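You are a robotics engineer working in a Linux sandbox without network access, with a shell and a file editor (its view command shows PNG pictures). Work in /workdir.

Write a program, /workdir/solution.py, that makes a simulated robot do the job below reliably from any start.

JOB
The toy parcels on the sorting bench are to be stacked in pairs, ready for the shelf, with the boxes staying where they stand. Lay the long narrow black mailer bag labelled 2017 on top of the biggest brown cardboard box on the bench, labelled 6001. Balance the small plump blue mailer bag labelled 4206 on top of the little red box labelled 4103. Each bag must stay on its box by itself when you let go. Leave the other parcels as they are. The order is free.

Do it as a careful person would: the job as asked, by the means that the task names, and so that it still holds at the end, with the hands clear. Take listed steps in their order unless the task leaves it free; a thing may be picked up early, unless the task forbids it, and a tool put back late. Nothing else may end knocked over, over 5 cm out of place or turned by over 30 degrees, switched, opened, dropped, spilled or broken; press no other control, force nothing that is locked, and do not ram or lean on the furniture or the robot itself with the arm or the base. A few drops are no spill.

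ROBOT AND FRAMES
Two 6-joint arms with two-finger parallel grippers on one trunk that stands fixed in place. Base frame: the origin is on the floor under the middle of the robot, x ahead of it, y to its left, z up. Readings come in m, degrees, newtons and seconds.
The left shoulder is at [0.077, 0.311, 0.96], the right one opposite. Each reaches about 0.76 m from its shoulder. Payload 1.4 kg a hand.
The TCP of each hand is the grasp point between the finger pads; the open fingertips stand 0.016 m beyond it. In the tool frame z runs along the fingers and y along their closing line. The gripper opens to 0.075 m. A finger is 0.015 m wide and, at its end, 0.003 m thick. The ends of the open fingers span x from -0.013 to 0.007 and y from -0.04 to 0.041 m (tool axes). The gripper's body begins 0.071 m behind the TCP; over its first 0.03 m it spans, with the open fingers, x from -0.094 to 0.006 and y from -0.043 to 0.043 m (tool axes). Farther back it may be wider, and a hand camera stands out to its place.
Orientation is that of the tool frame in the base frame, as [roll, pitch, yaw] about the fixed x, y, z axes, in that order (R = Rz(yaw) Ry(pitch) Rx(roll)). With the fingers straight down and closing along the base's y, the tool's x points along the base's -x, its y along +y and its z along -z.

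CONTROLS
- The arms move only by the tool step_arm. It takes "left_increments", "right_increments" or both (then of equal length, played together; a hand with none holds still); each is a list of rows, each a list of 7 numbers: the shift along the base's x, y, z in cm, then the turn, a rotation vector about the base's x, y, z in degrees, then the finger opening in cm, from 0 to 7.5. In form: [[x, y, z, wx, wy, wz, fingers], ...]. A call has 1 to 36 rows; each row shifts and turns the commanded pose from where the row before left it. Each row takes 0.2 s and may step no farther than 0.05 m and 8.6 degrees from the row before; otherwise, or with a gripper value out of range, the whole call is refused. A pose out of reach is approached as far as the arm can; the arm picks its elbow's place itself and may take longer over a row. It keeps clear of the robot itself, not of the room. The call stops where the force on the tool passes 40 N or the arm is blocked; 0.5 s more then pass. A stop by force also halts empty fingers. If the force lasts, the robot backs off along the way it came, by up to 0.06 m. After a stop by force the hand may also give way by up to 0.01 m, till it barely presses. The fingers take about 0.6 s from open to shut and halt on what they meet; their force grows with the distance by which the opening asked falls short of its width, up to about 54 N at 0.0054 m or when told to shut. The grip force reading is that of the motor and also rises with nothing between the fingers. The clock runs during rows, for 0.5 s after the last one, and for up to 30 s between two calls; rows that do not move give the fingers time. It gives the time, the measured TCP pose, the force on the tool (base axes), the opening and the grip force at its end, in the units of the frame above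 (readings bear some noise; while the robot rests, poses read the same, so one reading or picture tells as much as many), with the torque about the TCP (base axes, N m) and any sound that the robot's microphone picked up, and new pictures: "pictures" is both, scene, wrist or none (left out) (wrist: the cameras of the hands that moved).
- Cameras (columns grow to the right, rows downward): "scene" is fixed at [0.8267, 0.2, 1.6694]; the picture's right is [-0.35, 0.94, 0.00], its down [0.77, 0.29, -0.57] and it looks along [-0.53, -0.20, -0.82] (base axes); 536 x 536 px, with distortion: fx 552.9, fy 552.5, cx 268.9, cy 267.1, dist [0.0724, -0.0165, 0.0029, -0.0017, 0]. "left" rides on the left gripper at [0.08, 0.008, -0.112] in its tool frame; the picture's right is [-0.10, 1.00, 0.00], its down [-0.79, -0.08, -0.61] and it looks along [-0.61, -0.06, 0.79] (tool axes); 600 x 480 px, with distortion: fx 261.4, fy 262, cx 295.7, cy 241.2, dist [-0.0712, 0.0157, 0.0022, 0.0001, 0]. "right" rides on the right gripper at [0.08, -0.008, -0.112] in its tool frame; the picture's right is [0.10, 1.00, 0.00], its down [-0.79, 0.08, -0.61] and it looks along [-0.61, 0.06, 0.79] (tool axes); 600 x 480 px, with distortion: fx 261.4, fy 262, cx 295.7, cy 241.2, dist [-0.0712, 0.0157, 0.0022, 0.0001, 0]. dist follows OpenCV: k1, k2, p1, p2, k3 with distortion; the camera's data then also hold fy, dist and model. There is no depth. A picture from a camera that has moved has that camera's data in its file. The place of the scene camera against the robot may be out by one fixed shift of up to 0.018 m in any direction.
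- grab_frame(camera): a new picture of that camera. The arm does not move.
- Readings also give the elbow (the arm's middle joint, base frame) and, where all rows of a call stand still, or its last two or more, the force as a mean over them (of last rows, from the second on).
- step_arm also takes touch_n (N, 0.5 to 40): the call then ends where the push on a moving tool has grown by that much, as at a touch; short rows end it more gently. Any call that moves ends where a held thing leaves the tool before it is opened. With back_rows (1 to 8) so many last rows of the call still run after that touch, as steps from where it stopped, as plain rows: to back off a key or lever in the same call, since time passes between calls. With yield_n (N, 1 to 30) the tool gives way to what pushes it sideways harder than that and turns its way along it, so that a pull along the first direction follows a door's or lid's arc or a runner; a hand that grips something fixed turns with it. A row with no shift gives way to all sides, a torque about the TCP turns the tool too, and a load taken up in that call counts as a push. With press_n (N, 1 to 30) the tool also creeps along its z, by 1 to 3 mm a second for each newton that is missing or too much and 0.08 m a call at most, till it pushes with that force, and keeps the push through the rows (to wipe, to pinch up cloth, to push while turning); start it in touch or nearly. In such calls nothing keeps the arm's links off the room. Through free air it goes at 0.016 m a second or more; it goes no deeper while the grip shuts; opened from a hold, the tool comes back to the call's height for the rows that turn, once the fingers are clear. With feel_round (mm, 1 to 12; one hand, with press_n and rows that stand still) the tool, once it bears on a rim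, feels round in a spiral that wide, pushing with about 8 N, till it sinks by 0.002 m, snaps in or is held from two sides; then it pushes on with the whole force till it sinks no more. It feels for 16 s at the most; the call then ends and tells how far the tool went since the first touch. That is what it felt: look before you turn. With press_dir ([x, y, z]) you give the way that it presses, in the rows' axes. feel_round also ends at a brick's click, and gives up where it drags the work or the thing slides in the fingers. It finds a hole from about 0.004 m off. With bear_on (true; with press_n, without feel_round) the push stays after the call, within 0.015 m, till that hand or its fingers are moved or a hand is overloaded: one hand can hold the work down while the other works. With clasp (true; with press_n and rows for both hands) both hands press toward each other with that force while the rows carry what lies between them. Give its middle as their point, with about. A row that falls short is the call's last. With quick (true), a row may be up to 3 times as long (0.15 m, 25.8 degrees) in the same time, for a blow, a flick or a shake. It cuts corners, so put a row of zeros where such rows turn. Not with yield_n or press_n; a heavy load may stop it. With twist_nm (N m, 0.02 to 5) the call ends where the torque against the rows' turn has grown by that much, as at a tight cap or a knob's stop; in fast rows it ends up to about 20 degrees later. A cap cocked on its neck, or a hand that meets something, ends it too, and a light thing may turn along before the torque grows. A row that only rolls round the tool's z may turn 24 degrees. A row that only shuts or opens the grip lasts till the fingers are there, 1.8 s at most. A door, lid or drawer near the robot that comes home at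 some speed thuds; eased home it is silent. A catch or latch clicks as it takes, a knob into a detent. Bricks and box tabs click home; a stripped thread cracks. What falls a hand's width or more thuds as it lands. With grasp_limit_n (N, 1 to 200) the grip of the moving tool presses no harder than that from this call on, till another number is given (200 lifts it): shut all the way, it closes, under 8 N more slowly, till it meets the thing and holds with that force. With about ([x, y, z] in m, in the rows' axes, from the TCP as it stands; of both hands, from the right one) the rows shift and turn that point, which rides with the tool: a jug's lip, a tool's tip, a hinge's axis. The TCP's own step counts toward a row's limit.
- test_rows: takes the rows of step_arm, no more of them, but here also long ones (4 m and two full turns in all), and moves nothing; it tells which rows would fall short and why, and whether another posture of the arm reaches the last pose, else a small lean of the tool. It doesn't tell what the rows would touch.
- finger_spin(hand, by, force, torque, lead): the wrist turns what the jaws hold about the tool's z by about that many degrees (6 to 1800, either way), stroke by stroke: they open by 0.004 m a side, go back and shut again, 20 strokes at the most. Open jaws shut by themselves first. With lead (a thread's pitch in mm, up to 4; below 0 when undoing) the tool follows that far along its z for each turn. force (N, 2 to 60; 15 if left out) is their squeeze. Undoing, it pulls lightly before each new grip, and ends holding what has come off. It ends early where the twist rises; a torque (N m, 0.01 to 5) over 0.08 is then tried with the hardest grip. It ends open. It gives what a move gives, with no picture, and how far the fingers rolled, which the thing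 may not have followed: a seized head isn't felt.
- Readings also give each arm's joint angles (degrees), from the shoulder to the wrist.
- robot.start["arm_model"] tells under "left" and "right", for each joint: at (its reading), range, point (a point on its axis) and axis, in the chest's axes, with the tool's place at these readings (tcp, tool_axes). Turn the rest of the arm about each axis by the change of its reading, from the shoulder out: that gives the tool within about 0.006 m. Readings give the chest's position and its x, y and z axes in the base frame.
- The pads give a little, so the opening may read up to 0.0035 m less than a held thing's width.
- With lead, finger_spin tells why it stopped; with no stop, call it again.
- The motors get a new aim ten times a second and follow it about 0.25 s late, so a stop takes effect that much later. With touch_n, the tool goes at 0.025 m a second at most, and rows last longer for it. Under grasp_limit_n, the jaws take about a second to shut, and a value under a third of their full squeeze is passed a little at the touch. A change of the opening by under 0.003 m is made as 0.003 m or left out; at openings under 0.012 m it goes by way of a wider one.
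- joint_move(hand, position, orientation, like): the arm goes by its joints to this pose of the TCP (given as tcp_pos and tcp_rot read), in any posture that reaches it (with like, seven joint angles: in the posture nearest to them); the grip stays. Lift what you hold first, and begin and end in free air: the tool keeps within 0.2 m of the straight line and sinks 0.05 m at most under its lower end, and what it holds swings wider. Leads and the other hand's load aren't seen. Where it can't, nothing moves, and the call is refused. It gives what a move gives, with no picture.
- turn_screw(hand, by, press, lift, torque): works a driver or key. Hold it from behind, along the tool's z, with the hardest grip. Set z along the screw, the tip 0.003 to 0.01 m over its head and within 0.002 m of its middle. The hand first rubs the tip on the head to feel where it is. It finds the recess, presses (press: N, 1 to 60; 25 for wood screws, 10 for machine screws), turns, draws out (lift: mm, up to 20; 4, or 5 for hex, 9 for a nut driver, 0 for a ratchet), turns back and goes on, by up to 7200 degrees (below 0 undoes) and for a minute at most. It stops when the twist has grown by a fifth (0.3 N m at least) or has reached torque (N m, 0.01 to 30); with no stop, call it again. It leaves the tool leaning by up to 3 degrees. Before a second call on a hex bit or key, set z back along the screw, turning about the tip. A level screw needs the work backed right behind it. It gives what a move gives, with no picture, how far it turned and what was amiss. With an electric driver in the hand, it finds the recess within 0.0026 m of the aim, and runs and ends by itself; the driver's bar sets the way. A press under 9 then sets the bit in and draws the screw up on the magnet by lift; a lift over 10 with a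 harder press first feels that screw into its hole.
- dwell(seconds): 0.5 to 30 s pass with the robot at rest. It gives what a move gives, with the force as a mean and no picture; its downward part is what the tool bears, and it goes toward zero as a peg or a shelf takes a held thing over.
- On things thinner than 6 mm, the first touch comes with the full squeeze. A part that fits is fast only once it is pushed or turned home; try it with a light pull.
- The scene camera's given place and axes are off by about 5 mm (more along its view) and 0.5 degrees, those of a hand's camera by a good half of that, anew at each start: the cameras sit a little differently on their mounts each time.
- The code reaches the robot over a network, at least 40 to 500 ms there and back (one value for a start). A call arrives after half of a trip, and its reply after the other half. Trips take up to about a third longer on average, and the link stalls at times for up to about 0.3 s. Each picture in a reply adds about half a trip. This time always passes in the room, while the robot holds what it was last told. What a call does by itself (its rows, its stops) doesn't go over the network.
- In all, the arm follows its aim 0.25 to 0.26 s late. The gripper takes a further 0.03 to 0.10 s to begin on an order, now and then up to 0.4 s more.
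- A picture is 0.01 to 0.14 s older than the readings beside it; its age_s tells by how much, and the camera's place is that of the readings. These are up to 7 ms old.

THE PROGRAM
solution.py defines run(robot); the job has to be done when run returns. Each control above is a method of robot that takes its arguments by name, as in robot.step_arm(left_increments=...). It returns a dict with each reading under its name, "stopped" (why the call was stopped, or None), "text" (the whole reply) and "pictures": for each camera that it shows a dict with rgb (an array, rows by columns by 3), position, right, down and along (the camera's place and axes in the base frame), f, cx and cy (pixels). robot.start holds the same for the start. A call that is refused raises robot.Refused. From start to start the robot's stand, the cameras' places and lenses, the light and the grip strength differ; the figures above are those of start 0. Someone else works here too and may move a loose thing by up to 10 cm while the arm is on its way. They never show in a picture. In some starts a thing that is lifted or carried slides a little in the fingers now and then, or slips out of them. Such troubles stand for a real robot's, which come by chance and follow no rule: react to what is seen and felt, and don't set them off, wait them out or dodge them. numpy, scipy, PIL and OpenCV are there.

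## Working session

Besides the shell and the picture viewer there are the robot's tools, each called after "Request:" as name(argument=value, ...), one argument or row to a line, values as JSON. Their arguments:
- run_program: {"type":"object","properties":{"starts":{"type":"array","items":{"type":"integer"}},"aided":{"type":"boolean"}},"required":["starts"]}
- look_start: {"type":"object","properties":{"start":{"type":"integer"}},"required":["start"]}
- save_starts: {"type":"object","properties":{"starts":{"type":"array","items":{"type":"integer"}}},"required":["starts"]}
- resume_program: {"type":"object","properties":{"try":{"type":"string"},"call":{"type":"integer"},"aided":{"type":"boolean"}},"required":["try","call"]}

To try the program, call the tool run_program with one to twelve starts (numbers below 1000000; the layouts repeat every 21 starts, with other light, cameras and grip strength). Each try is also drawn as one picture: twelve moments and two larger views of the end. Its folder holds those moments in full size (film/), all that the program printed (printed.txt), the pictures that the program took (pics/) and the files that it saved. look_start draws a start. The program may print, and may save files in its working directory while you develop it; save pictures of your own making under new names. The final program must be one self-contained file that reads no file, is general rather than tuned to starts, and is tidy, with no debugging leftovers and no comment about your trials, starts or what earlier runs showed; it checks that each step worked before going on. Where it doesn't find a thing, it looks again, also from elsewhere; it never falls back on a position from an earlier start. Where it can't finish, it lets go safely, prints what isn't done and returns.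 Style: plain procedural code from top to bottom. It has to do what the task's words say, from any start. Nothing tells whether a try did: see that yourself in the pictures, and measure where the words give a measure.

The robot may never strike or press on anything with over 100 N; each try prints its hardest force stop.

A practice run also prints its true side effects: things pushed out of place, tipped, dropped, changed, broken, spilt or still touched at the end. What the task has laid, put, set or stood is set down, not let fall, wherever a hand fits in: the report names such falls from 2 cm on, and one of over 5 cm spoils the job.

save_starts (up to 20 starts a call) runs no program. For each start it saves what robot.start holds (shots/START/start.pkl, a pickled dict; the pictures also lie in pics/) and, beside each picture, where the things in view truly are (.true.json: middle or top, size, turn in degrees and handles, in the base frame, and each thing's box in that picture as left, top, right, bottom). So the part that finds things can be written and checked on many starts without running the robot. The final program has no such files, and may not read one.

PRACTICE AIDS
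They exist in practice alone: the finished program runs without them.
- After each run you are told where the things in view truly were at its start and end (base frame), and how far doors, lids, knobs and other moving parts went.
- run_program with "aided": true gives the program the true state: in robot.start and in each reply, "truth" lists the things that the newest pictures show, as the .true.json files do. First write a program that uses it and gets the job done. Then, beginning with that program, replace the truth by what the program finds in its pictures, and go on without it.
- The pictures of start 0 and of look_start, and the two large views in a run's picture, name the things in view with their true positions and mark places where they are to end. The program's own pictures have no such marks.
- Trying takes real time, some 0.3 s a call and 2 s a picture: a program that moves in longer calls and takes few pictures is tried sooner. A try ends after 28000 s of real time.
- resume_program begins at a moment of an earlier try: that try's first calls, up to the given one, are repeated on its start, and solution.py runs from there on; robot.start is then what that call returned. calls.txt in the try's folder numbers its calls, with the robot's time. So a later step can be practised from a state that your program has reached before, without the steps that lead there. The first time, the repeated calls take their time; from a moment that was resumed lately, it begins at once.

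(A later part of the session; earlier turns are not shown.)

Request:
run_program(
  starts=[39,40,41,42,43,44,45,46,47,48,49,50],
)

```text
start 39: the program ran to its end; ended at 190 s after 102 calls; force stops 0; side effects: none; picture: runs/016_start39/film.png
truly, at the start (base frame, m): mailer bag middle [0.466, 0.226, 0.805], turned 0.0 degrees; parcel box middle [0.47, 0.03, 0.827], turned -90.0 degrees; mailer bag middle [0.46, -0.32, 0.821], turned -90.0 degrees; parcel box middle [0.45, -0.16, 0.801], turned -90.0 degrees
truly, at the end (base frame, m): mailer bag middle [0.472, 0.029, 0.891]; parcel box middle [0.47, 0.03, 0.827], turned -90.0 degrees; mailer bag middle [0.454, -0.157, 0.856]; parcel box middle [0.45, -0.16, 0.801], turned -90.0 degrees
The blue bag 4206 lies on the red box 4103, 0.3 cm from its middle.
The black bag 2017 lies on the brown box 6001, 0.2 cm from its middle.

start 40: the program ran to its end; ended at 123 s after 58 calls; force stops 0; side effects: none; picture: runs/016_start40/film.png
truly, at the start (base frame, m): mailer bag middle [0.466, 0.226, 0.805], turned 0.0 degrees; parcel box middle [0.47, 0.03, 0.827], turned -90.0 degrees; mailer bag middle [0.46, -0.32, 0.821], turned -90.0 degrees; parcel box middle [0.45, -0.16, 0.801], turned -90.0 degrees
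truly, at the end (base frame, m): mailer bag middle [0.463, 0.019, 0.891]; parcel box middle [0.47, 0.03, 0.827], turned -90.0 degrees; mailer bag middle [0.45, -0.161, 0.856]; parcel box middle [0.45, -0.16, 0.801], turned -90.0 degrees
The blue bag 4206 lies on the red box 4103, 0.3 cm from its middle.
The black bag 2017 lies on the brown box 6001, 1.2 cm from its middle.

start 41: the program ran to its end; ended at 189 s after 93 calls; force stops 0; side effects: none; picture: runs/016_start41/film.png
truly, at the start (base frame, m): mailer bag middle [0.466, 0.226, 0.805], turned 0.0 degrees; parcel box middle [0.47, 0.03, 0.827], turned -90.0 degrees; mailer bag middle [0.46, -0.32, 0.821], turned -90.0 degrees; parcel box middle [0.45, -0.16, 0.801], turned -90.0 degrees
truly, at the end (base frame, m): mailer bag middle [0.46, 0.034, 0.891]; parcel box middle [0.47, 0.03, 0.827], turned -90.0 degrees; mailer bag middle [0.46, -0.159, 0.857]; parcel box middle [0.45, -0.16, 0.801], turned -90.0 degrees
The blue bag 4206 lies on the red box 4103, 0.8 cm from its middle.
The black bag 2017 lies on the brown box 6001, 1.1 cm from its middle.

start 42: the program ran to its end; ended at 142 s after 60 calls; force stops 0; side effects: none; picture: runs/016_start42/film.png
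truly, at the start (base frame, m): mailer bag middle [0.416, 0.276, 0.805], turned 0.0 degrees; parcel box middle [0.42, 0.08, 0.827], turned -90.0 degrees; mailer bag middle [0.41, -0.27, 0.821], turned -90.0 degrees; parcel box middle [0.4, -0.11, 0.801], turned -90.0 degrees; mailer bag middle [0.682, -0.089, 0.807], turned -90.0 degrees
truly, at the end (base frame, m): mailer bag middle [0.415, 0.081, 0.891]; parcel box middle [0.42, 0.08, 0.827], turned -90.0 degrees; mailer bag middle [0.404, -0.11, 0.856]; parcel box middle [0.4, -0.11, 0.801], turned -90.0 degrees; parcel box middle [0.65, -0.425, 0.815], turned -84.0 degrees
The blue bag 4206 lies on the red box 4103, 0.1 cm from its middle.
The black bag 2017 lies on the brown box 6001, 0.5 cm from its middle.

start 43: the program ran to its end; ended at 192 s after 91 calls; force stops 0; side effects: none; picture: runs/016_start43/film.png
truly, at the start (base frame, m): mailer bag middle [0.516, 0.226, 0.805], turned 0.0 degrees; parcel box middle [0.52, 0.03, 0.827], turned -90.0 degrees; mailer bag middle [0.51, -0.32, 0.821], turned -90.0 degrees; parcel box middle [0.5, -0.16, 0.801], turned -90.0 degrees
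truly, at the end (base frame, m): mailer bag middle [0.518, 0.023, 0.891]; parcel box middle [0.52, 0.03, 0.827], turned -90.0 degrees; mailer bag middle [0.506, -0.167, 0.856]; parcel box middle [0.5, -0.16, 0.801], turned -90.0 degrees
The blue bag 4206 lies on the red box 4103, 0.7 cm from its middle.
The black bag 2017 lies on the brown box 6001, 0.6 cm from its middle.

start 44: the program ran to its end; ended at 119 s after 63 calls; force stops 0; side effects: none; picture: runs/016_start44/film.png
truly, at the start (base frame, m): mailer bag middle [0.466, 0.226, 0.805], turned 0.0 degrees; parcel box middle [0.47, 0.03, 0.827], turned -90.0 degrees; mailer bag middle [0.46, -0.32, 0.821], turned -90.0 degrees; parcel box middle [0.45, -0.16, 0.801], turned -90.0 degrees
truly, at the end (base frame, m): mailer bag middle [0.46, 0.024, 0.891]; parcel box middle [0.47, 0.03, 0.827], turned -90.0 degrees; mailer bag middle [0.453, -0.157, 0.856]; parcel box middle [0.45, -0.16, 0.801], turned -90.0 degrees
The blue bag 4206 lies on the red box 4103, 0.3 cm from its middle.
The black bag 2017 lies on the brown box 6001, 1.2 cm from its middle.

start 45: the program ran to its end; ended at 127 s after 64 calls; force stops 0; side effects: none; picture: runs/016_start45/film.png
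truly, at the start (base frame, m): mailer bag middle [0.416, 0.276, 0.805], turned 0.0 degrees; parcel box middle [0.42, 0.08, 0.827], turned -90.0 degrees; mailer bag middle [0.41, -0.27, 0.821], turned -90.0 degrees; parcel box middle [0.4, -0.11, 0.801], turned -90.0 degrees; mailer bag middle [0.682, -0.089, 0.807], turned -90.0 degrees
truly, at the end (base frame, m): mailer bag middle [0.413, 0.069, 0.891]; parcel box middle [0.42, 0.08, 0.827], turned -90.0 degrees; mailer bag middle [0.402, -0.117, 0.851]; parcel box middle [0.4, -0.11, 0.801], turned -90.0 degrees; parcel box middle [0.65, -0.425, 0.815], turned -84.0 degrees
The blue bag 4206 lies on the red box 4103, 1.0 cm from its middle.
The black bag 2017 lies on the brown box 6001, 1.0 cm from its middle.

start 46: the program ran to its end; ended at 109 s after 58 calls; force stops 0; side effects: none; picture: runs/016_start46/film.png
truly, at the start (base frame, m): mailer bag middle [0.516, 0.226, 0.805], turned 0.0 degrees; parcel box middle [0.52, 0.03, 0.827], turned -90.0 degrees; mailer bag middle [0.51, -0.32, 0.821], turned -90.0 degrees; parcel box middle [0.5, -0.16, 0.801], turned -90.0 degrees
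truly, at the end (base frame, m): mailer bag middle [0.519, 0.032, 0.892]; parcel box middle [0.52, 0.03, 0.827], turned -90.0 degrees; mailer bag middle [0.496, -0.16, 0.856]; parcel box middle [0.5, -0.16, 0.801], turned -90.0 degrees
The blue bag 4206 lies on the red box 4103, 0.8 cm from its middle.
The black bag 2017 lies on the brown box 6001, 0.7 cm from its middle.

start 47: the program ran to its end; ended at 115 s after 58 calls; force stops 0; side effects: none; picture: runs/016_start47/film.png
truly, at the start (base frame, m): mailer bag middle [0.466, 0.226, 0.805], turned 0.0 degrees; parcel box middle [0.47, 0.03, 0.827], turned -90.0 degrees; mailer bag middle [0.46, -0.32, 0.821], turned -90.0 degrees; parcel box middle [0.45, -0.16, 0.801], turned -90.0 degrees
truly, at the end (base frame, m): mailer bag middle [0.465, 0.023, 0.891]; parcel box middle [0.47, 0.03, 0.827], turned -90.0 degrees; mailer bag middle [0.458, -0.16, 0.856]; parcel box middle [0.45, -0.16, 0.801], turned -90.0 degrees
The blue bag 4206 lies on the red box 4103, 0.8 cm from its middle.
The black bag 2017 lies on the brown box 6001, 0.5 cm from its middle.

start 48: the program ran to its end; ended at 133 s after 63 calls; force stops 0; side effects: none; picture: runs/016_start48/film.png
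truly, at the start (base frame, m): mailer bag middle [0.416, 0.276, 0.805], turned 0.0 degrees; parcel box middle [0.42, 0.08, 0.827], turned -90.0 degrees; mailer bag middle [0.41, -0.27, 0.821], turned -90.0 degrees; parcel box middle [0.4, -0.11, 0.801], turned -90.0 degrees; mailer bag middle [0.682, -0.089, 0.807], turned -90.0 degrees
truly, at the end (base frame, m): mailer bag middle [0.417, 0.074, 0.891]; parcel box middle [0.42, 0.08, 0.827], turned -90.0 degrees; mailer bag middle [0.407, -0.107, 0.856]; parcel box middle [0.4, -0.11, 0.801], turned -90.0 degrees; parcel box middle [0.65, -0.425, 0.815], turned -84.0 degrees
The blue bag 4206 lies on the red box 4103, 0.5 cm from its middle.
The black bag 2017 lies on the brown box 6001, 0.7 cm from its middle.

start 49: the program ran to its end; ended at 124 s after 58 calls; force stops 0; side effects: none; picture: runs/016_start49/film.png
truly, at the start (base frame, m): mailer bag middle [0.516, 0.226, 0.805], turned 0.0 degrees; parcel box middle [0.52, 0.03, 0.827], turned -90.0 degrees; mailer bag middle [0.51, -0.32, 0.821], turned -90.0 degrees; parcel box middle [0.5, -0.16, 0.801], turned -90.0 degrees
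truly, at the end (base frame, m): mailer bag middle [0.511, 0.028, 0.891]; parcel box middle [0.52, 0.03, 0.827], turned -90.0 degrees; mailer bag middle [0.501, -0.155, 0.856]; parcel box middle [0.5, -0.16, 0.801], turned -90.0 degrees
The blue bag 4206 lies on the red box 4103, 0.4 cm from its middle.
The black bag 2017 lies on the brown box 6001, 0.7 cm from its middle.

start 50: the program ran to its end; ended at 135 s after 64 calls; force stops 0; side effects: none; picture: runs/016_start50/film.png
truly, at the start (base frame, m): mailer bag middle [0.466, 0.226, 0.805], turned 0.0 degrees; parcel box middle [0.47, 0.03, 0.827], turned -90.0 degrees; mailer bag middle [0.46, -0.32, 0.821], turned -90.0 degrees; parcel box middle [0.45, -0.16, 0.801], turned -90.0 degrees
truly, at the end (base frame, m): mailer bag middle [0.468, 0.039, 0.891]; parcel box middle [0.47, 0.03, 0.827], turned -90.0 degrees; mailer bag middle [0.454, -0.156, 0.857]; parcel box middle [0.45, -0.16, 0.801], turned -90.0 degrees
The blue bag 4206 lies on the red box 4103, 0.5 cm from its middle.
The black bag 2017 lies on the brown box 6001, 0.7 cm from its middle.
```

```bash
cd /workdir/dev; python3 scan.py 016; python3 brief.py 016 39 41 43 | cut -c1-170
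```

```text
016/39 w 5 h-0.45 HANG0.57/0.51
016/40 w 3 h-0.29 
016/41 w 5 h-0.24 LOST
016/42 w 3 h-0.29 
016/43 w 5 h-0.32 LOST
016/44 w 3 h-0.40 
016/45 w 3 h-0.39 
016/46 w 3 h-0.35 
016/47 w 3 h-0.52 2:blue[42,-35,0]
016/48 w 3 h-0.39 
016/49 w 3 h-0.46 
016/50 w 3 h-0.35 2:blue[78,-51,1]
== 39
0  :: blue 1.04 [462,-325,781] 90 | red 0.93 [454,-164,778] 180 | black 0.49 [474,220,778] 174 | brown 1.32 [475,27,778] 0
1 r t6 [461,-344,969] o75 g0.0 :: blue 1.04/1.03 [462,-319,777] 89 | red 1.04/1.03 [454,-160,778] 180
2 r t9 [462,-319,890] o75 g0.1 :: blue 0.82/0.81 [462,-317,778] 90 | red 0.44/0.44 [453,-157,779] 180
   way right [90.  0.  0. 15.]
3 r t13 [460,-317,815] o75 g0.0 :: blue 0.48/0.48 [460,-317,782] 92 | red 0.02/0.01 [453,-157,781] 180
4 r t24 [463,-317,891] o24 g5.4 :: blue  [459,-314,851] 93 | red 0.08/0.06 [459,-159,780] 0 s[-4,3,-3]
5 r t27 [460,-159,900] o24 g5.6 :: blue  [457,-155,858] 94 | red 0.42/0.39 [459,-159,780] 180 s[-3,3,-4]
6 r t31 [458,-158,859] o24 g5.2 :: blue  [456,-155,819] 93 | red 0.26/0.22 [458,-159,779] 0 s[-3,3,-3] /outcome placed /hang 0.37 0.86
7 r t40 [448,-180,985] o75 g0.0 :: blue 1.03/1.02 [460,-158,821] 92 | red 0.13/0.11 [456,-159,780] 0
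8 l t48 [449,223,939] o75 g0.1 :: black 0.96/0.93 [476,228,778] 1 | brown 0.83/0.83 [477,27,782] 1
9 l t51 [471,228,856] o75 g0.1 :: black 0.66/0.65 [474,229,781] 0 | brown 0.85/0.84 [477,30,784] 0
   way left [360.  15.   0.  15.]
10 l t55 [478,228,806] o75 g0.1 :: black 0.54/0.54 [473,227,783] 3 | brown 0.58/0.58 [476,33,782] 180
   REACH l t64 [482,225,805] o29 g0.5 /hang 0.14 0.59
11 l t72 [469,229,855] o75 g0.0 :: black 0.62/0.59 [476,232,779] 180 | brown 0.83/0.83 [475,31,783] 179
   way left [360.  15.   0.  15.]
12 l t77 [478,231,801] o75 g0.9 :: black 0.54/0.54 [475,228,784] 180 | brown 0.54/0.53 [474,34,783] 179
13 l t91 [489,225,952] o22 g3.3 :: black  [489,232,920] 4 | brown 0.84/0.84 [477,32,782] 0 s[-4,7,-2]
14 l t96 [483,25,955] o17 g6.7 :: black  [482,37,919] 0 | brown 0.43/0.28 [480,30,783] 0 s[-5,12,-6]
15 l t101 [477,30,910] o17 g7.0 :: black  [475,33,881] 2 | brown 0.48/0.47 [476,27,784] 180 s[-7,3,1] /outcome placed
   REACH l t107 [495,18,957] o55 g0.1 /hang 0.57 0.51
   REACH l t119 [497,22,975] o55 g0.1 /hang 0.11 0.83
16 l t122 [408,61,1021] o75 g0.0 :: black 0.91/-0.53 [473,91,870] 134 | brown 0.47/0.41 [471,35,772] 0
17 l t126 [418,128,1004] o75 g0.0 :: black 1.15/1.14 [477,89,875] 130 | brown 0.40/0.36 [475,30,781] 1
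18 l t129 [471,96,943] o75 g0.1 :: black 0.89/0.88 [475,93,873] 131 | brown 0.56/0.56 [473,27,783] 0
   way left [311.  15.   0.  24.]
19 l t133 [473,96,898] o75 g0.1 :: black 0.59/0.58 [472,90,873] 132 | brown 0.55/0.55 [472,27,780] 180 /hang 0.19 0.79
20 l t150 [469,92,948] o74 g0.1 :: black 0.78/0.77 [475,95,869] 135 | brown 0.55/0.55 [472,25,782] 180
   way left [315.  15.   0.  23.]
21 l t154 [472,98,894] o74 g0.0 :: black 0.65/0.64 [480,92,867] 137 | brown 0.59/0.59 [471,23,778] 180
   LOST l t157 [473,96,896] o56 g0.0
22 l t165 [478,103,952] o22 g5.6 :: black  [477,112,918] 133 | brown 0.62/0.62 [471,23,778] 0 s[-4,12,-4]
23 l t168 [468,20,949] o22 g5.5 :: black  [493,21,910] 177 | brown 0.63/0.63 [472,27,784] 180 s[21,1,-9]
24 l t174 [466,23,914] o22 g3.2 :: black  [489,18,887] 172 | brown 0.52/0.51 [476,28,783] 180 s[20,-4,4] /outcome placed
   REACH l t177 [469,19,913] o40 g0.1 /hang 0.24 0.98
25 l t183 [401,51,1043] o75 g0.0 :: black 1.03/0.89 [482,26,879] 172 | brown 0.51/0.51 [477,29,783] 179
26 l t188 [258,438,1011] o75 g0.0 :: black 0.53/0.39 [478,28,875] 174 | brown 0.50/0.42 [477,30,780] 179
== 41
0  :: blue 1.07 [455,-320,784] 89 | red 1.06 [448,-159,780] 179 | black 0.66 [473,231,780] 177 | brown 1.31 [470,33,780] 179
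1 r t6 [453,-339,971] o75 g0.1 :: blue 1.38/1.37 [458,-321,782] 89 | red 1.28/1.27 [451,-161,780] 179
2 r t9 [457,-324,895] o75 g0.0 :: blue 1.05/1.04 [459,-321,782] 89 | red 0.80/0.77 [452,-161,780] 179
   way right [89.  0.  0. 15.]
3 r t13 [459,-322,816] o75 g0.0 :: blue 0.67/0.67 [460,-321,784] 88 | red 0.27/0.27 [454,-161,781] 180
4 r t26 [460,-321,889] o20 g7.5 :: blue  [458,-317,850] 93 | red 0.42/0.41 [458,-162,780] 1 s[-2,4,-2]
5 r t29 [459,-164,900] o20 g6.6 :: blue  [459,-160,860] 93 | red 0.44/0.43 [457,-158,781] 180 s[0,4,-3]
6 r t33 [456,-157,861] o20 g6.3 :: blue  [456,-153,821] 93 | red 0.28/0.27 [456,-157,780] 180 s[0,4,-3] /outcome placed /hang 0.44 1.02
7 r t42 [443,-178,983] o75 g0.1 :: blue 1.31/1.30 [462,-158,826] 92 | red 0.13/0.11 [452,-157,780] 179
8 l t50 [455,234,938] o75 g0.0 :: black 1.18/1.16 [478,227,777] 1 | brown 0.94/0.94 [476,26,781] 179
9 l t53 [475,227,852] o75 g0.0 :: black 0.87/0.87 [477,226,781] 1 | brown 0.89/0.89 [476,27,783] 179
   way left [ 1. 15.  0. 15.]
10 l t58 [478,225,812] o75 g0.0 :: black 0.62/0.62 [476,225,784] 2 | brown 0.65/0.65 [476,29,782] 179 /hang 0.31 0.81
11 l t74 [472,225,857] o75 g0.1 :: black 0.77/0.76 [479,223,778] 3 | brown 0.89/0.89 [475,28,783] 179
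   way left [ 3. 15.  0. 16.]
12 l t78 [480,222,804] o75 g0.2 :: black 0.69/0.66 [478,220,782] 4 | brown 0.59/0.59 [474,30,782] 179
13 l t93 [487,218,948] o22 g3.9 :: black  [488,226,911] 5 | brown 0.86/0.86 [476,26,784] 179 s[-3,8,-8] /hang -0.04 0.11 /outcome lost
14 l t104 [453,28,968] o75 g0.0 :: black 1.10 [522,234,780] 13 | brown 0.82/0.82 [472,23,783] 180
15 l t107 [484,233,938] o75 g0.0 :: black 0.99/0.98 [523,234,779] 13 | brown 0.82/0.82 [474,26,781] 179
16 l t110 [519,234,855] o75 g0.0 :: black 0.80/0.80 [521,234,780] 14 | brown 0.67/0.67 [474,25,782] 179
   way left [14. 15.  0. 28.]
17 l t115 [521,232,802] o74 g0.0 :: black 0.83/0.82 [518,231,780] 13 | brown 0.54/0.54 [473,24,782] 179
   REACH l t130 [536,232,812] o29 g0.0 /hang 0.39 0.74
18 l t142 [511,232,849] o75 g0.1 :: black 0.82/0.81 [518,234,782] 18 | brown 0.68/0.68 [472,24,782] 179
   way left [18. 20.  0. 34.]
19 l t146 [519,231,807] o75 g0.0 :: black 0.86/0.86 [515,236,783] 16 | brown 0.53/0.53 [471,24,782] 179
20 l t161 [526,230,963] o18 g4.1 :: black  [527,235,929] 17 | brown 1.07/1.06 [472,27,783] 179 s[-4,3,-4]
21 l t165 [468,27,953] o18 g4.2 :: black  [469,27,923] 177 | brown 0.61/0.53 [472,23,780] 179 s[-4,-1,0]
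22 l t169 [466,23,908] o18 g3.6 :: black  [465,22,884] 179 | brown 0.46/0.41 [474,19,784] 180 s[-6,-1,6] /outcome placed /hang 0.27 0.81
23 l t183 [400,51,1036] o75 g0.1 :: black 0.99/0.99 [468,25,878] 177 | brown 0.49/0.46 [474,22,783] 179
24 l t187 [259,436,1007] o75 g0.1 :: black 0.46/0.42 [465,27,875] 180 | brown 0.48/0.36 [475,22,780] 179
== 43
0  :: blue 1.05 [515,-320,783] 89 | red 1.09 [507,-159,779] 180 | black 0.70 [528,229,779] 179 | brown 0.65 [529,31,779] 0
1 r t6 [501,-341,971] o75 g0.0 :: blue 0.88/0.88 [513,-318,779] 89 | red 1.20/1.19 [507,-159,779] 180
2 r t10 [516,-323,895] o75 g0.1 :: blue 0.71/0.69 [510,-315,779] 90 | red 1.09/1.07 [504,-155,779] 180
   way right [90.  5.  0. 20.]
3 r t14 [510,-315,821] o75 g0.1 :: blue 0.48/0.47 [505,-315,784] 90 | red 0.36/0.36 [505,-156,780] 179
4 r t25 [514,-314,893] o25 g3.8 :: blue  [509,-314,853] 93 | red 0.05/0.04 [505,-154,781] 179 s[-5,-1,-3]
5 r t32 [506,-156,899] o20 g5.0 :: blue  [503,-156,856] 92 | red 0.25/0.25 [505,-153,781] 179 s[-3,-1,-7]
6 r t36 [505,-156,865] o20 g4.6 :: blue  [502,-156,822] 92 | red 0.14/0.14 [505,-154,781] 180 s[-4,-3,-5] /outcome placed /hang 0.33 0.86
7 r t45 [480,-182,992] o75 g0.0 :: blue 1.36/1.33 [509,-163,825] 91 | red 0.07/0.03 [503,-155,781] 180
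8 l t53 [486,238,938] o75 g0.0 :: black 1.22/1.20 [527,226,777] 0 | brown 0.77/0.77 [528,27,779] 180
9 l t56 [521,226,852] o75 g0.0 :: black 0.78/0.78 [525,225,779] 1 | brown 0.72/0.72 [527,28,781] 179
   way left [ 1. 30.  0. 30.]
10 l t61 [527,224,808] o75 g0.0 :: black 0.50/0.49 [524,224,786] 179 | brown 0.44/0.44 [525,28,779] 180 /hang 0.34 0.71
11 l t78 [514,225,858] o75 g0.1 :: black 0.78/0.77 [524,223,778] 178 | brown 0.79/0.79 [525,30,781] 180
   way left [-2. 30.  0. 30.]
12 l t83 [524,224,799] o75 g0.3 :: black 0.45/0.37 [523,224,780] 176 | brown 0.44/0.44 [524,26,778] 0
13 l t98 [540,224,950] o20 g1.7 :: black  [553,227,914] 10 | brown 0.73/0.72 [524,30,780] 180 s[6,4,-5] /hang -0.12 0.06 /outcome lost
14 l t107 [460,50,961] o75 g0.0 :: black 0.91 [566,220,782] 9 | brown 0.79/0.78 [525,27,779] 180
15 l t111 [509,214,938] o75 g0.0 :: black 0.84/0.83 [567,219,782] 10 | brown 0.79/0.79 [529,26,779] 0
16 l t115 [555,216,853] o75 g0.0 :: black 0.62/0.62 [564,220,777] 13 | brown 0.66/0.66 [529,25,780] 179
   way left [13. 30.  0. 43.]
17 l t119 [562,217,799] o75 g0.0 :: black 0.57/0.55 [561,226,779] 11 | brown 0.46/0.46 [527,27,780] 179 /hang 0.4 0.78
18 l t142 [551,224,850] o75 g0.0 :: black 0.78/0.76 [568,221,778] 14 | brown 0.61/0.61 [525,28,780] 179
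   way left [14. 30.  0. 43.]
19 l t147 [567,217,801] o75 g0.0 :: black 0.66/0.65 [567,224,779] 12 | brown 0.47/0.47 [524,27,780] 179
20 l t162 [571,220,958] o22 g4.2 :: black  [574,224,931] 13 | brown 0.54/0.53 [523,26,779] 180 s[-3,2,3]
21 l t165 [518,27,951] o22 g3.6 :: black  [522,27,924] 176 | brown 0.30/0.30 [526,24,779] 179 s[-3,0,3]
22 l t173 [517,25,908] o18 g5.2 :: black  [519,25,883] 177 | brown 0.45/0.44 [524,23,779] 180 s[-5,0,5] /outcome placed
   REACH l t181 [517,26,975] o55 g0.1 /hang 0.17 0.83
23 l t184 [451,52,1024] o75 g0.1 :: black 1.12/1.11 [525,18,876] 172 | brown 0.46/0.44 [525,26,778] 179
24 l t190 [259,440,1004] o75 g0.0 :: black 0.60/0.52 [525,19,875] 173 | brown 0.33/0.33 [525,25,779] 179
```

```bash
cd /workdir/dev; for s in 41 43; do sed -n '/LOOK12/,/LOOK14/p' ../runs/016_start$s/log.txt | cut -c1-130 | grep -v ^LOOK; echo; done;  sed -n '/LOOK15/,/LOOK16/p' ../runs/016_start39/log.txt | cut -c1-230 | grep -v ^LOOK; ls ../runs/016_start39/pics | tail -60 | grep png | tr '\n' ' '
```

```text
  l t=81.1 p=[0.48  0.221 0.808] e=[ 7. -2. 25.] Fz=2.8 o=0.0535 gf=2.8 stopped in row 1 (left hand): the held thing left the tool
  l t=82.0 p=[0.481 0.221 0.802] e=[ 8. -2. 19.] Fz=10.8 o=0.0535 gf=2.6  
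  l t=83.5 p=[0.482 0.221 0.808] e=[ 8. -2. 25.] Fz=2.4 o=0.0415 gf=3.1 stopped in row 1 (left hand): the held thing left the tool
  l t=84.5 p=[0.484 0.22  0.808] e=[11. -3. 25.] Fz=2.3 o=0.039 gf=2.1 stopped in row 1 (left hand): the held thing left the tool;
  l t=85.4 p=[0.485 0.219 0.803] e=[11. -4. 20.] Fz=11.1 o=0.039 gf=1.8  
  l t=87.2 p=[0.485 0.219 0.803] e=[12. -4. 20.] Fz=11.0 o=0.0222 gf=7.0  
  l t=88.9 p=[0.485 0.219 0.808] e=[ -1.  -0. -30.] Fz=2.2 o=0.0217 gf=5.3 stopped in row 4 (left hand): the held thing left the t
  l t=90.6 p=[0.48  0.221 0.831] e=[-5.  2. -7.] Fz=-0.9 o=0.0217 gf=4.3  
  l t=92.8 p=[0.487 0.218 0.948] e=[ -3.   1. -10.] Fz=-2.1 o=0.0215 gf=3.9  
   slid [-2.909  7.642 -7.553]
  l t=94.3 p=[0.487 0.218 0.948] e=[ -3.   1. -10.] Fz=-1.4 o=0.0165 gf=4.9 stopped in row 2 (left hand): the held thing left the 
  l t=96.3 p=[0.489 0.218 0.955] e=[-1.  1. -3.] Fz=1.8 o=0.019 gf=0.1  
  l t=97.8 p=[0.49  0.217 0.955] e=[-0.  1. -3.] Fz=0.3 o=0.014 gf=0.0  
  l t=100.8 p=[0.479 0.022 0.96 ] e=[ 7. -4.  3.] Fz=-4.5 o=0.014 gf=0.0  
  l t=101.8 p=[0.481 0.021 0.964] e=[ 9. -5.  7.] Fz=-4.7 o=0.014 gf=0.0  
   hang -0.04 0.11
   outcome lost
  l t=103.7 p=[0.453 0.028 0.968] e=[14. -9. -2.] Fz=1.6 o=0.0747 gf=0.0  

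  l t=86.2 p=[0.527 0.228 0.801] e=[10.  5. 22.] Fz=1.2 o=0.0536 gf=2.7 stopped in row 1 (left hand): the held thing left the tool
  l t=87.1 p=[0.528 0.225 0.798] e=[11.  3. 19.] Fz=7.3 o=0.0536 gf=2.3  
  l t=88.7 p=[0.532 0.23  0.803] e=[15.  7. 23.] Fz=0.8 o=0.0384 gf=4.1 stopped in row 1 (left hand): the held thing left the tool
  l t=89.6 p=[0.533 0.226 0.799] e=[16.  4. 20.] Fz=7.9 o=0.0384 gf=4.0  
  l t=91.4 p=[0.539 0.23  0.803] e=[22.  7. 24.] Fz=1.4 o=0.0207 gf=3.5 stopped in row 1 (left hand): the held thing left the tool
  l t=92.9 p=[0.536 0.226 0.8  ] e=[19.  4. 21.] Fz=6.3 o=0.0207 gf=4.5  
  l t=95.4 p=[0.527 0.223 0.824] e=[ -9.  -3. -11.] Fz=-2.0 o=0.0207 gf=4.3  
  l t=97.7 p=[0.54  0.224 0.95 ] e=[ -5.  -5. -13.] Fz=-3.0 o=0.02 gf=1.7  
   slid [ 6.075  4.139 -5.26 ]
  l t=99.7 p=[0.54  0.224 0.95 ] e=[ -5.  -5. -12.] Fz=-2.2 o=0.0182 gf=0.0  
  l t=101.2 p=[0.54  0.224 0.95 ] e=[ -5.  -5. -12.] Fz=-1.1 o=0.014 gf=0.0  
  l t=104.1 p=[0.517 0.032 0.963] e=[-4. -2. -0.] Fz=-3.1 o=0.014 gf=0.0  
  l t=105.1 p=[0.517 0.032 0.963] e=[-4. -2. -0.] Fz=-2.3 o=0.014 gf=0.0  
   hang -0.12 0.06
   outcome lost
  l t=107.3 p=[0.46  0.05  0.961] e=[-3. -3. -9.] Fz=1.8 o=0.075 gf=0.0  

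   slid [-6.738  2.824  0.735]
   outcome placed
  l t=102.6 p=[0.475 0.029 0.91 ] e=[ 2. -0. -5.] Fz=1.6 o=0.0289 gf=0.9  
  l t=104.0 p=[0.475 0.029 0.914] e=[ 1. -1. -1.] Fz=-2.2 o=0.0397 gf=0.5  
  l t=105.4 p=[0.477 0.03  0.935] e=[ 0. -1. -0.] Fz=-4.7 o=0.0448 gf=0.4  
  l t=106.6 p=[0.495 0.018 0.957] e=[ 18. -14. -13.] Fz=-2.3 o=0.0548 gf=0.1  ['left hand out of reach, approached as far as the arm can: row 3 (row 3: joint 4 at its end (1 is at the shoulder); short by 0.006 m and 0.0 degrees)']
  l t=107.5 p=[0.494 0.019 0.955] e=[ 17. -13.  -7.] Fz=-3.8 o=0.0548 gf=0.2  
   hang 0.57 0.51
  l t=109.3 p=[0.462 0.041 0.919] e=[ -3.  -1. -13.] Fz=2.9 o=0.0548 gf=0.1  
  l t=112.1 p=[0.471 0.039 0.925] e=[ 6. -4. -7.] Fz=2.0 o=0.0748 gf=0.1  
  l t=113.9 p=[0.462 0.045 0.921] e=[ -3.   2. -11.] Fz=-3.6 o=0.0397 gf=0.0  
  l t=115.7 p=[0.466 0.043 0.925] e=[ 1.  1. -6.] Fz=-2.2 o=0.0748 gf=0.0  
  l t=117.0 p=[0.464 0.044 0.925] e=[-1.  2. -7.] Fz=0.4 o=0.0548 gf=0.0  
  l t=118.6 p=[0.497 0.022 0.975] e=[18. -8. -2.] Fz=-3.2 o=0.0548 gf=0.1  ['left hand out of reach, approached as far as the arm can: row 5 (row 5: joint 4 at its end (1 is at the shoulder); short by 0.011 m and 0.0 degrees)']
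  l t=119.4 p=[0.497 0.021 0.971] e=[19. -8. -6.] Fz=-3.2 o=0.0548 gf=0.0  
   hang 0.11 0.83
  l t=121.8 p=[0.408 0.061 1.021] e=[ -3.   2. -19.] Fz=5.6 o=0.0748 gf=0.0  
063_scene.png 071_left.png 071_scene.png 072_left.png 072_scene.png 073_left.png 073_scene.png 074_left.png 074_scene.png 076_left.png 076_scene.png 087_left.png 087_scene.png 088_left.png 088_scene.png 090_left.png 090_scene.png 098_left.png 098_scene.png 099_left.png 099_scene.png 103_left.png 103_scene.png 108_left.png 108_scene.png 109_left.png 109_scene.png 111_left.png 111_right.png 111_scene.png 
```

```bash
cd /workdir/dev; cat > carrystat.py <<'E'
import sys,re,glob
# per black/blue carry: sequence of (z, opening, force) from final close to outcome
hand=sys.argv[1]
for d in sorted(sum([glob.glob(f'/workdir/runs/{r}_start*') for r in sys.argv[2:]],[])):
    L=open(d+'/log.txt').read().split('\n'); seq=[]
    for l in L:
        if l.startswith('   way'): seq=[]
        m=re.match(r'  (\w) t=([\d.]+) p=\[(.*?)\] .* Fz=(\S+) o=(\S+) gf=(\S+) (.*)',l)
        if m and m[1]==hand and float(m[5])<.032:
            p=[float(x) for x in m[3].split()]; seq.append((round(p[1]*100),round(p[2]*100),round(float(m[5])*1000),float(m[6])))
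        if l.startswith('   outcome') and seq:
            s='';last=None
            for y,z,o,g in seq:
                tag='T' if last and abs(o-last[2])>=2 and abs(z-last[1])<2 and abs(y-last[0])<2 else ''
                if last is None or abs(z-last[1])>=2 or abs(y-last[0])>=2: s+=f' @{z}'+('>' if last and abs(y-last[0])>=4 else '')+f':{o}/{g:.0f}'
                elif tag or abs(g-last[3])>1.5: s+=f' {tag}{o}/{g:.0f}'
                last=(y,z,o,g)
            print(d.split('/')[-1].replace('_start','/'),l.split()[1][:4],s[:150]); seq=[]
E
python3 carrystat.py l 010 011 012 015 016
```

```text
015/20 plac  @81:22/4 T18/5 @83:18/4 @96:18/4 @94>:17/3 T14/5 @92:14/5 @91:14/5
015/28 put  @81:20/4 21/2 T17/4 @83:17/3 T12/6 T14/0
015/28 plac  @80:20/7 21/5 @82:21/3 T17/5 @96:17/5 @95>:16/3 T12/4 @91:13/3
015/29 plac  @81:22/6 @83:22/5 @95:21/3 T18/4 T14/4 @96>:14/3 @92:13/1
015/30 plac  @80:23/7 @82:22/5 @95:22/5 @96>:22/5 @91:22/4
015/31 plac  @80:23/7 @82:22/3 T20/2 T18/5 @96:18/4 @95>:18/4 T13/6 @91:12/5
015/32 plac  @80:24/4 T21/4 @82:21/4 @95:21/4 @96>:21/4 T16/8 T18/5 @91:18/6
015/33 plac  @80:23/8 @82:22/5 @96:22/5 @95>:22/4 @92:22/4
015/34 plac  @80:21/3 T18/5 T14/4 14/7 @83:14/5 @95:14/6 @96>:14/5 @91:13/3
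015/35 plac  @81:23/6 @84:22/3 T19/3 T17/2 T13/4 @95:13/4 @96>:13/4 @91:13/2
015/36 plac  @80:22/6 @82:22/4 T18/3 T14/5 @95:14/4 @96>:14/3 @92:13/2
015/37 lost  @80:21/6 @82:20/4 @95:22/0
015/37 plac  @80:23/7 @82:22/6 @96:22/4 T18/6 @96>:18/5 @91:18/5
015/38 plac  @80:22/5 @82:21/4 T17/6 @96:16/6 @95>:16/5 @91:17/2
016/39 plac  @80:22/8 @83:22/4 22/8 @85:22/4 @95:22/3 T17/9 @96>:17/7 @91:17/7
016/39 plac  @90:23/9 @93:22/6 @95:22/6 @95>:22/6 @92:22/4
016/40 plac  @80:21/6 @82:20/6 @95:20/5 @96>:20/6 @91:20/5
016/41 lost  @80:22/7 22/5 @83:22/4 @95:22/4 T16/5 T19/0 T14/0 @96>:14/0
016/41 plac  @81:23/3 T20/5 T18/6 @83:18/4 @96:18/4 @95>:18/4 @91:18/3
016/42 plac  @80:22/4 T19/4 T17/6 @82:16/3 T13/4 @95:13/4 @96>:13/3 @91:13/3
016/43 lost  @80:21/4 @82:21/4 @95:20/2 T18/0 T14/0 @96>:14/0
016/43 plac  @80:22/6 @82:22/5 @96:22/4 @95>:22/4 T19/4 @90:18/5
016/44 plac  @80:23/4 T21/4 @83:21/4 @95:21/3 T17/7 @96>:17/7 @91:17/6
016/45 plac  @80:23/6 @82:22/3 T17/4 T13/5 @95:13/5 @96>:12/4 @92:12/4
016/46 plac  @80:22/9 @82:22/8 @95:22/8 @96>:22/6 @91:22/6
016/47 plac  @80:22/6 @83:22/6 @95:22/5 @96>:22/6 @91:22/4
016/48 plac  @80:24/7 T21/4 @82:20/1 T18/2 T14/5 @95:13/5 @96>:13/5 @91:13/2
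016/49 plac  @80:22/6 @82:22/5 @95:22/4 @96>:21/4 T17/7 @91:17/6
016/50 plac  @80:21/6 21/4 @82:20/3 T16/4 @95:16/4 @96>:16/4 @91:18/2
```

```bash
cd /workdir/dev; python3 carrystat.py r 015 016 | grep -v plac; python3 scan.py 010 011 012 015 | cut -c1-150 | awk '$3>3'; cat /tmp/v.log; ls -la /tmp/variants.pkl; head -c 1500 e7.py; ls -la e?.py
```

```text
010/0 w 4  5:red[-69,37,0]
010/1 w 6  5:red[-53,3,-1]
010/2 w 4  
011/0 w 5  2:blue[-62,-24,0]
011/7 w 5  
011/9 w 5  
011/12 w 5  2:blue[58,-16,1] 17:red-MISS 17:blue[21,-1,-31] 18:red-MISS 19:red-MISS 20:red-MISS 21:red-MISS 22:red-MISS 23:red-MISS 24:red-MISS 25:red
012/20 w 5  9:black[12,31,5] 16:red-MISS 16:blue[-5,-10,-25] 20:black[139,-192,-101] 21:black[-345,436,-3] 22:black[-28,-38,2] 23:black-MISS 24:black-
015/28 w 5 h-0.37 PUT BACK
015/37 w 5 h-0.32 2:blue[13,-79,1] LOST
-rw-r--r-- 1 agent agent 1479381 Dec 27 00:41 /tmp/variants.pkl
def bagat(state,p):
    T=[t for t in state['reading']['truth'] if t['name']=='mailer bag' and np.linalg.norm(np.array(t['centre'][:2])-p[:2])<.125]
    return min(T,key=lambda t:np.linalg.norm(np.array(t['centre'][:2])-p[:2])) if T else {'centre':[0,0,0]}
def rel(state,hand,full=False):
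    p=tool_pose(state['reading'],hand)[0]; t=bagat(state,p)
    k=sorted(t.get('corners',[]))
    return (f"{np.round((np.array(t['centre'])-p)*1000).astype(int).tolist()}"+(f"{[round((c[2]-p[2])*1000) for c in k]}" if full else '')).replace(' ','')
def run(robot):
    S=robot.start; sid=START(robot)
    state={'reading':S,'arms':S['arm_model'],'aim':{h:tool_pose(S,h) for h in HANDS},'grip':{h:OPEN for h in HANDS}}
    c=np.array(S['truth'][0]['centre']); box=np.array(S['truth'][1]['centre']); hand='left'; yaw=0
    move(robot,state,'right',[.26,-.36,1.01])
    z,g,twice=VAR(sid); lean=25
    for dest,z0,z1 in ((box[:2],0,.095),(c[:2].copy(),.095,0))[:NT]:
        for i in range(2):
            R=hand_rot(yaw,lean,0); G=np.r_[c[:2],.80+z0]
            move(robot,state,hand,G+(-.11*R[:,2],.05*UP)[i],R,pictures='wrist')
            t=bagat(state,c); c=np.array(t['centre'])
            if 'corners' in t:
                k=np.array(sorted(t['corners'])); e=k[2]+k[3]-k[0]-k[1]; yaw=np.arctan2(e[1],e[0])
        G=np.r_[c[:2],z+z0]-[.008,0,0]
        glide(robot,state,hand,np.r_[G[:2],.835+z0],pace=.015)
        glide(robot,state,hand,G,pace=.012,wait=1)
        r=state['reading']; out=f"z{z} g{g} -rw-r--r-- 1 agent agent 1318 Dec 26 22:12 e1.py
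-rw-r--r-- 1 agent agent 1458 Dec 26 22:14 e2.py
-rw-r--r-- 1 agent agent 1423 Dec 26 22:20 e3.py
-rw-r--r-- 1 agent agent 3875 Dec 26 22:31 e4.py
-rw-r--r-- 1 agent agent 3159 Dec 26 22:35 e5.py
-rw-r--r-- 1 agent agent 3486 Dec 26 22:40 e6.py
-rw-r--r-- 1 agent agent 4043 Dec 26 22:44 e7.py
-rw-r--r-- 1 agent agent 3196 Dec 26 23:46 e8.py
-rw-r--r-- 1 agent agent 2632 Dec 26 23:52 e9.py
```

```bash
cd /workdir/dev; tail -c 2600 e7.py; echo ------; cat e9.py; echo -----; cat tail0.py; for s in 0 1 2 3 5 6; do head -c 700 ../runs/008_start$s/printed.txt; done
```

```text
.012,wait=1)
        r=state['reading']; out=f"z{z} g{g} {twice}: z={r['left_tcp_pos'][2]-z0:.3f} F={r['left_wrist_force'][2]}"
        if twice:
            move(robot,state,hand,grip=2.,wait=3)
            move(robot,state,hand,G+UP*.035,grip=4.,wait=1)
            move(robot,state,hand,G+UP*.055,grip=OPEN,wait=1,pictures='wrist'); c=np.array(bagat(state,c)['centre'])
            G=np.r_[c[:2],z+z0]-[.008,0,0]
            glide(robot,state,hand,np.r_[G[:2],.835+z0],pace=.015)
            glide(robot,state,hand,G,pace=.012,wait=1,pictures='wrist')
            r=state['reading']; out+=f" z={r['left_tcp_pos'][2]-z0:.3f} F={r['left_wrist_force'][2]}"
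        for gg in (5,3,1.6):
            move(robot,state,hand,grip=gg)
        if g>3:
            last=1
            for k in range(6):
                move(robot,state,hand,grip=0,wait=2,grasp_limit_n=g)
                o=state['reading']['left_opening']
                if abs(o-last)<.001: break
                last=o
            out+=f' k{k}'
        else: move(robot,state,hand,grip=g,wait=2)
        out+=f" o={state['reading']['left_opening']}"
        p=tool_pose(state['reading'],hand)[0]; r=state['reading']
        out+=f" z={p[2]-z0:.3f} gf={r['left_finger_force']}"
        for q,pace,pic in ((p+UP*.04,.01,0),(np.r_[p[:2],.955],.02,1),(np.r_[dest-[.008,0],.945],.015,1)):
            for k in range(3):
                if move(robot,state,hand,q,R,pace=pace,pictures='wrist' if pic else 'none'): break
                out+=' s'
            if pic: out+=' '+rel(state,hand,q[2]<.95)
        move(robot,state,hand,wait=15,pictures='wrist'); out+=' '+rel(state,hand)
        out+=f" o={state['reading']['left_opening']} gf={state['reading']['left_finger_force']}"
        q=np.r_[dest-[.008,0],.812+z1]
        move(robot,state,hand,q+UP*.01,pace=.015); glide(robot,state,hand,q,pace=.01)
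        g=2.; move(robot,state,hand,grip=g+1.5,wait=1,pictures='wrist',grasp_limit_n=200); out+=' open '+rel(state,hand)
        move(robot,state,hand,q+UP*.025,grip=g+2,pace=.006,pictures='wrist'); out+=rel(state,hand)
        move(robot,state,hand,q+UP*.05,grip=g+3,pace=.01,pictures='wrist'); out+=rel(state,hand)
        move(robot,state,hand,q+UP*.05-.06*R[:,2],grip=OPEN,pace=.02,pictures='wrist')
        t=bagat(state,dest); c=np.array(t['centre']); out+=f" END {np.round((c[:2]-dest)*1000)} {c[2]-z1:.3f}"
        print(out)
NT=1
def VAR(sid): return {0:(.785,10,0),1:(.785,10,0),2:(.785,10,0),3:(.785,16,0),5:(.785,16,0),7:(.785,16,0),13:(.785,16,0),6:(.785,1.3,0),8:(.785,1.3,0),9:(.785,12,1),11:(.785,12,1),16:(.785,12,1)}[sid]
------

DATA=[]
def bagat(state,p):
    T=[t for t in state['reading']['truth'] if t['name']=='mailer bag' and np.linalg.norm(np.array(t['centre'][:2])-p[:2])<.15]
    return np.array(min(T,key=lambda t:np.linalg.norm(np.array(t['centre'][:2])-p[:2]))['centre']) if T else np.zeros(3)
def record(state,tag,left):
    import copy
    r = {k: v for k, v in state['reading'].items() if k != 'text'}
    r['pictures'] = {n: {**p, 'rgb': cv2.imencode('.png', p['rgb'])[1]} for n, p in r['pictures'].items()}
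    c=bagat(state,left)
    DATA.append({'reading': r, 'before': copy.deepcopy({k: state[k] for k in ('things', 'home', 'fix', 'scene prior')}), 'held':None,'arms': state['arms'],'tag':tag,'c':c,'left':left})
    return c
def run(robot):
    state = {"reading": robot.start, "arms": robot.start["arm_model"], "grip": dict.fromkeys(HANDS, OPEN),
             "fix": dict.fromkeys(("scene", *HANDS), np.zeros(6)), "scene prior": (np.zeros(6), [.012] * 3 + [.01] * 3),
             "things": {}, "home": {}, "set down": set()}
    state["aim"] = {hand: tool_pose(state, hand) for hand in HANDS}
    look(state); hand='left'; bag='black'; out=''
    for k in range(5):
        way=approach(robot,state,bag,False)
        if way is None or way['hand']!='left': break
        off=(0,-.025,.025,-.015,.015)[k]; w=(1.2,.6)[k%2]
        way['pos']=way['pos']+way['rot'][:,1]*off*[1,1,0]
        move(robot,state,hand,way['pos']+UP*.055,steered(state,hand,way['rot']),pace=.02)
        glide(robot,state,hand,way['pos'],pace=.012,wait=1)
        for g in (5.5,4): move(robot,state,hand,grip=g)
        move(robot,state,hand,grip=w,wait=2)
        p,R=tool_pose(state,hand)
        let_go(robot,state,bag,hand)
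        move(robot,state,hand,pictures='both'); c1=record(state,1,p)
        up=state['aim'][hand][0].copy()
        move(robot,state,hand,up+UP*.03,pace=.012,pictures='both'); c2=record(state,2,p)
        move(robot,state,hand,up+UP*.03+R[:,1]*.03*[1,1,0],pace=.012,pictures='both'); c3=record(state,3,p)
        out+=f" k{k}:{c1[2]*1000:.0f},{c2[2]*1000:.0f},{c3[2]*1000:.0f}"
        h=c3[2]>.806; R0=state['aim'][hand][1].copy()
        for n in range(4):
            if not h: break
            move(robot,state,hand,up-UP*.04,pace=.012)
            for s,g in ((20,7.5),(-20,4),(20,7.5),(0,5.5)): move(robot,state,hand,rot=turn(UP*np.radians(s))@R0,grip=g)
            move(robot,state,hand,up+UP*.03,pace=.012,pictures='both'); c=record(state,4,p); h=c[2]>.806
            out+=' stuck' if h else ' FREE'
        if h: break
        state['things'].pop(bag); look(state)
    pickle.dump(DATA,open('rec.pkl','wb'))
    print(out)
-----


import pickle
REC = []
np.set_printoptions(precision=3, suppress=True, linewidth=200)
def NOTE(*a):
    print(*a, file=open('log.txt', 'a'))
def LOG(state, hand, pos):
    r = state['reading']; p, R = tool_pose(state, hand)
    note = [l[:150] for l in r['text'].split('\n') if 'out of reach' in l or 'sound' in l or 'heard' in l]
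    NOTE(f"  {hand[0]} t={r['clock']} p={p} e={np.round((p-pos)*1000)} Fz={r[hand+'_wrist_force'][2]} o={r[hand+'_opening']} gf={r[hand+'_finger_force']} {(r['stopped'] or '')[:60]} {note or ''}")
_look = look
def look(state, held=None):
    import copy
    before = copy.deepcopy({k: state[k] for k in ('things', 'last seen', 'edge', 'fix', 'scene prior')})
    _look(state, held)
    NOTE(f"LOOK{len(REC)} {held or ''} " + ' | '.join(f"{n} {'/'.join('%.2f' % x for x in state['score'].get(n, []))} {np.round(p[:3]*1000).astype(int).tolist()} {np.degrees(p[3])%180:.0f}".replace(', ', ',') for n, p in state['things'].items()),
         {v['name'][0]: np.degrees(f[3:]).round().tolist() for v, f in zip(state['views'], state['used']) if v['name'] != 'scene'})
    r = {k: v for k, v in state['reading'].items() if k != 'text'}
    r['pictures'] = {n: {**p, 'rgb': cv2.imencode('.png', p['rgb'])[1]} for n, p in r['pictures'].items()}
    REC.append({'reading': r, 'before': before, 'held': held, 'arms': state['arms']})
z0.785 g10 0: z=0.802 F=9.0 k2 o=0.0115 z=0.801 gf=7.7 [6,-3,-14] [7,-9,-17][-37,-57,29,4] [8,-9,-16] o=0.0021 gf=23.6 open [5,-9,-17][10,-6,-33][8,-6,-56] END [-2. -5.] 0.796
z0.785 g10 0: z=0.806 F=9.9 k1 o=0.0122 z=0.806 gf=6.9 [4,-4,-18] [5,-2,-21][-21,-40,-9,-25] [8,1,-25] o=0.004 gf=8.3 open [4,3,-28][10,3,-21][9,9,-31] END [-14.  29.] 0.796
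z0.785 g10 0: z=0.802 F=9.8 k1 o=0.0161 z=0.799 gf=7.9 [6,-6,-16] [7,-7,-18][-29,-33,-18,-13] [7,-7,-18] o=0.0131 gf=7.8 open [4,1,-19][5,-1,-31][4,-2,-58] END [-5.  0.] 0.796
z0.785 g16 0: z=0.795 F=7.5 k1 o=0.0091 z=0.792 gf=14.5 s [34,3,-152] [-411,-80,-945][] [-411,-80,-945] o=0.0 gf=17.2 open [-412,-80,-906][-411,-80,-924][-411,-80,-950] END [-420.  -80.] -0.095
z0.785 g16 0: z=0.800 F=8.3 k1 o=0.0073 z=0.806 gf=22.3 [-8,-5,-15] [-5,-2,-16][27,4,-51,-66] [-2,-2,-19] o=0.0065 gf=16.9 open [-8,-3,-22][-6,-6,-38][-7,-5,-66] END [-14.  -4.] 0.796
z0.785 g1.3 0: z=0.804 F=9.0 o=0.0129 z=0.805 gf=0.7 [-19,19,-152] [-410,-81,-946][] [-410,-81,-946] o=0.0129 gf=0.1 open [-412,-80,-907][-410,-81,-924][-411,-81,-949] END [-420.  -80.] -0.095
```

```bash
cd /workdir/dev; cat mont.py | head -30; python3 - <<'E'
import cv2,numpy as np,show as S
d='/workdir/runs/016_start39/pics/'
import glob,os
ks=sorted({os.path.basename(f)[:3] for f in glob.glob(d+'*_left.png')}); print(ks)
E
grep -n "pictures" ../runs/016_start39/calls.txt | cut -c1-60 | tail -22
```

```text
import sys,cv2,numpy as np,glob
run=sorted(glob.glob(f'/workdir/runs/{sys.argv[1]}*'),key=len)[0]; cols=int(sys.argv[2]); sc=float(sys.argv[3]); names=sys.argv[4:]
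ims=[]
for a in names:
    im=cv2.imread(f'{run}/pics/{a}.png' if '/' not in a else f'{run}/{a}.png')
    if 'left' in a or 'right' in a: im=im[::-1,::-1]
    im=(255*(im/255.)**0.75).astype(np.uint8)
    im=cv2.resize(im,(int(600*sc),int(480*sc)) if ('left' in a or 'right' in a) else (int(480*sc),int(480*sc)),interpolation=cv2.INTER_AREA)
    t=np.zeros((int(480*sc),int(600*sc),3),np.uint8); t[:,:im.shape[1]]=im
    cv2.putText(t,a,(4,14),0,.5,(0,255,255),1); ims.append(t)
while len(ims)%cols: ims.append(ims[0]*0)
cv2.imwrite('/workdir/pics/a.png',np.vstack([np.hstack(ims[i:i+cols]) for i in range(0,len(ims),cols)]))
['000', '024', '025', '027', '039', '040', '042', '050', '051', '054', '057', '063', '071', '072', '073', '074', '076', '087', '088', '090', '098', '099', '103', '108', '109', '111']
```

```bash
cd /workdir/dev; python3 mont.py 016_start39 4 .65 057_left 063_left 071_left 072_left 057_scene 063_scene 071_scene 072_scene
```

```text
(no output)
```

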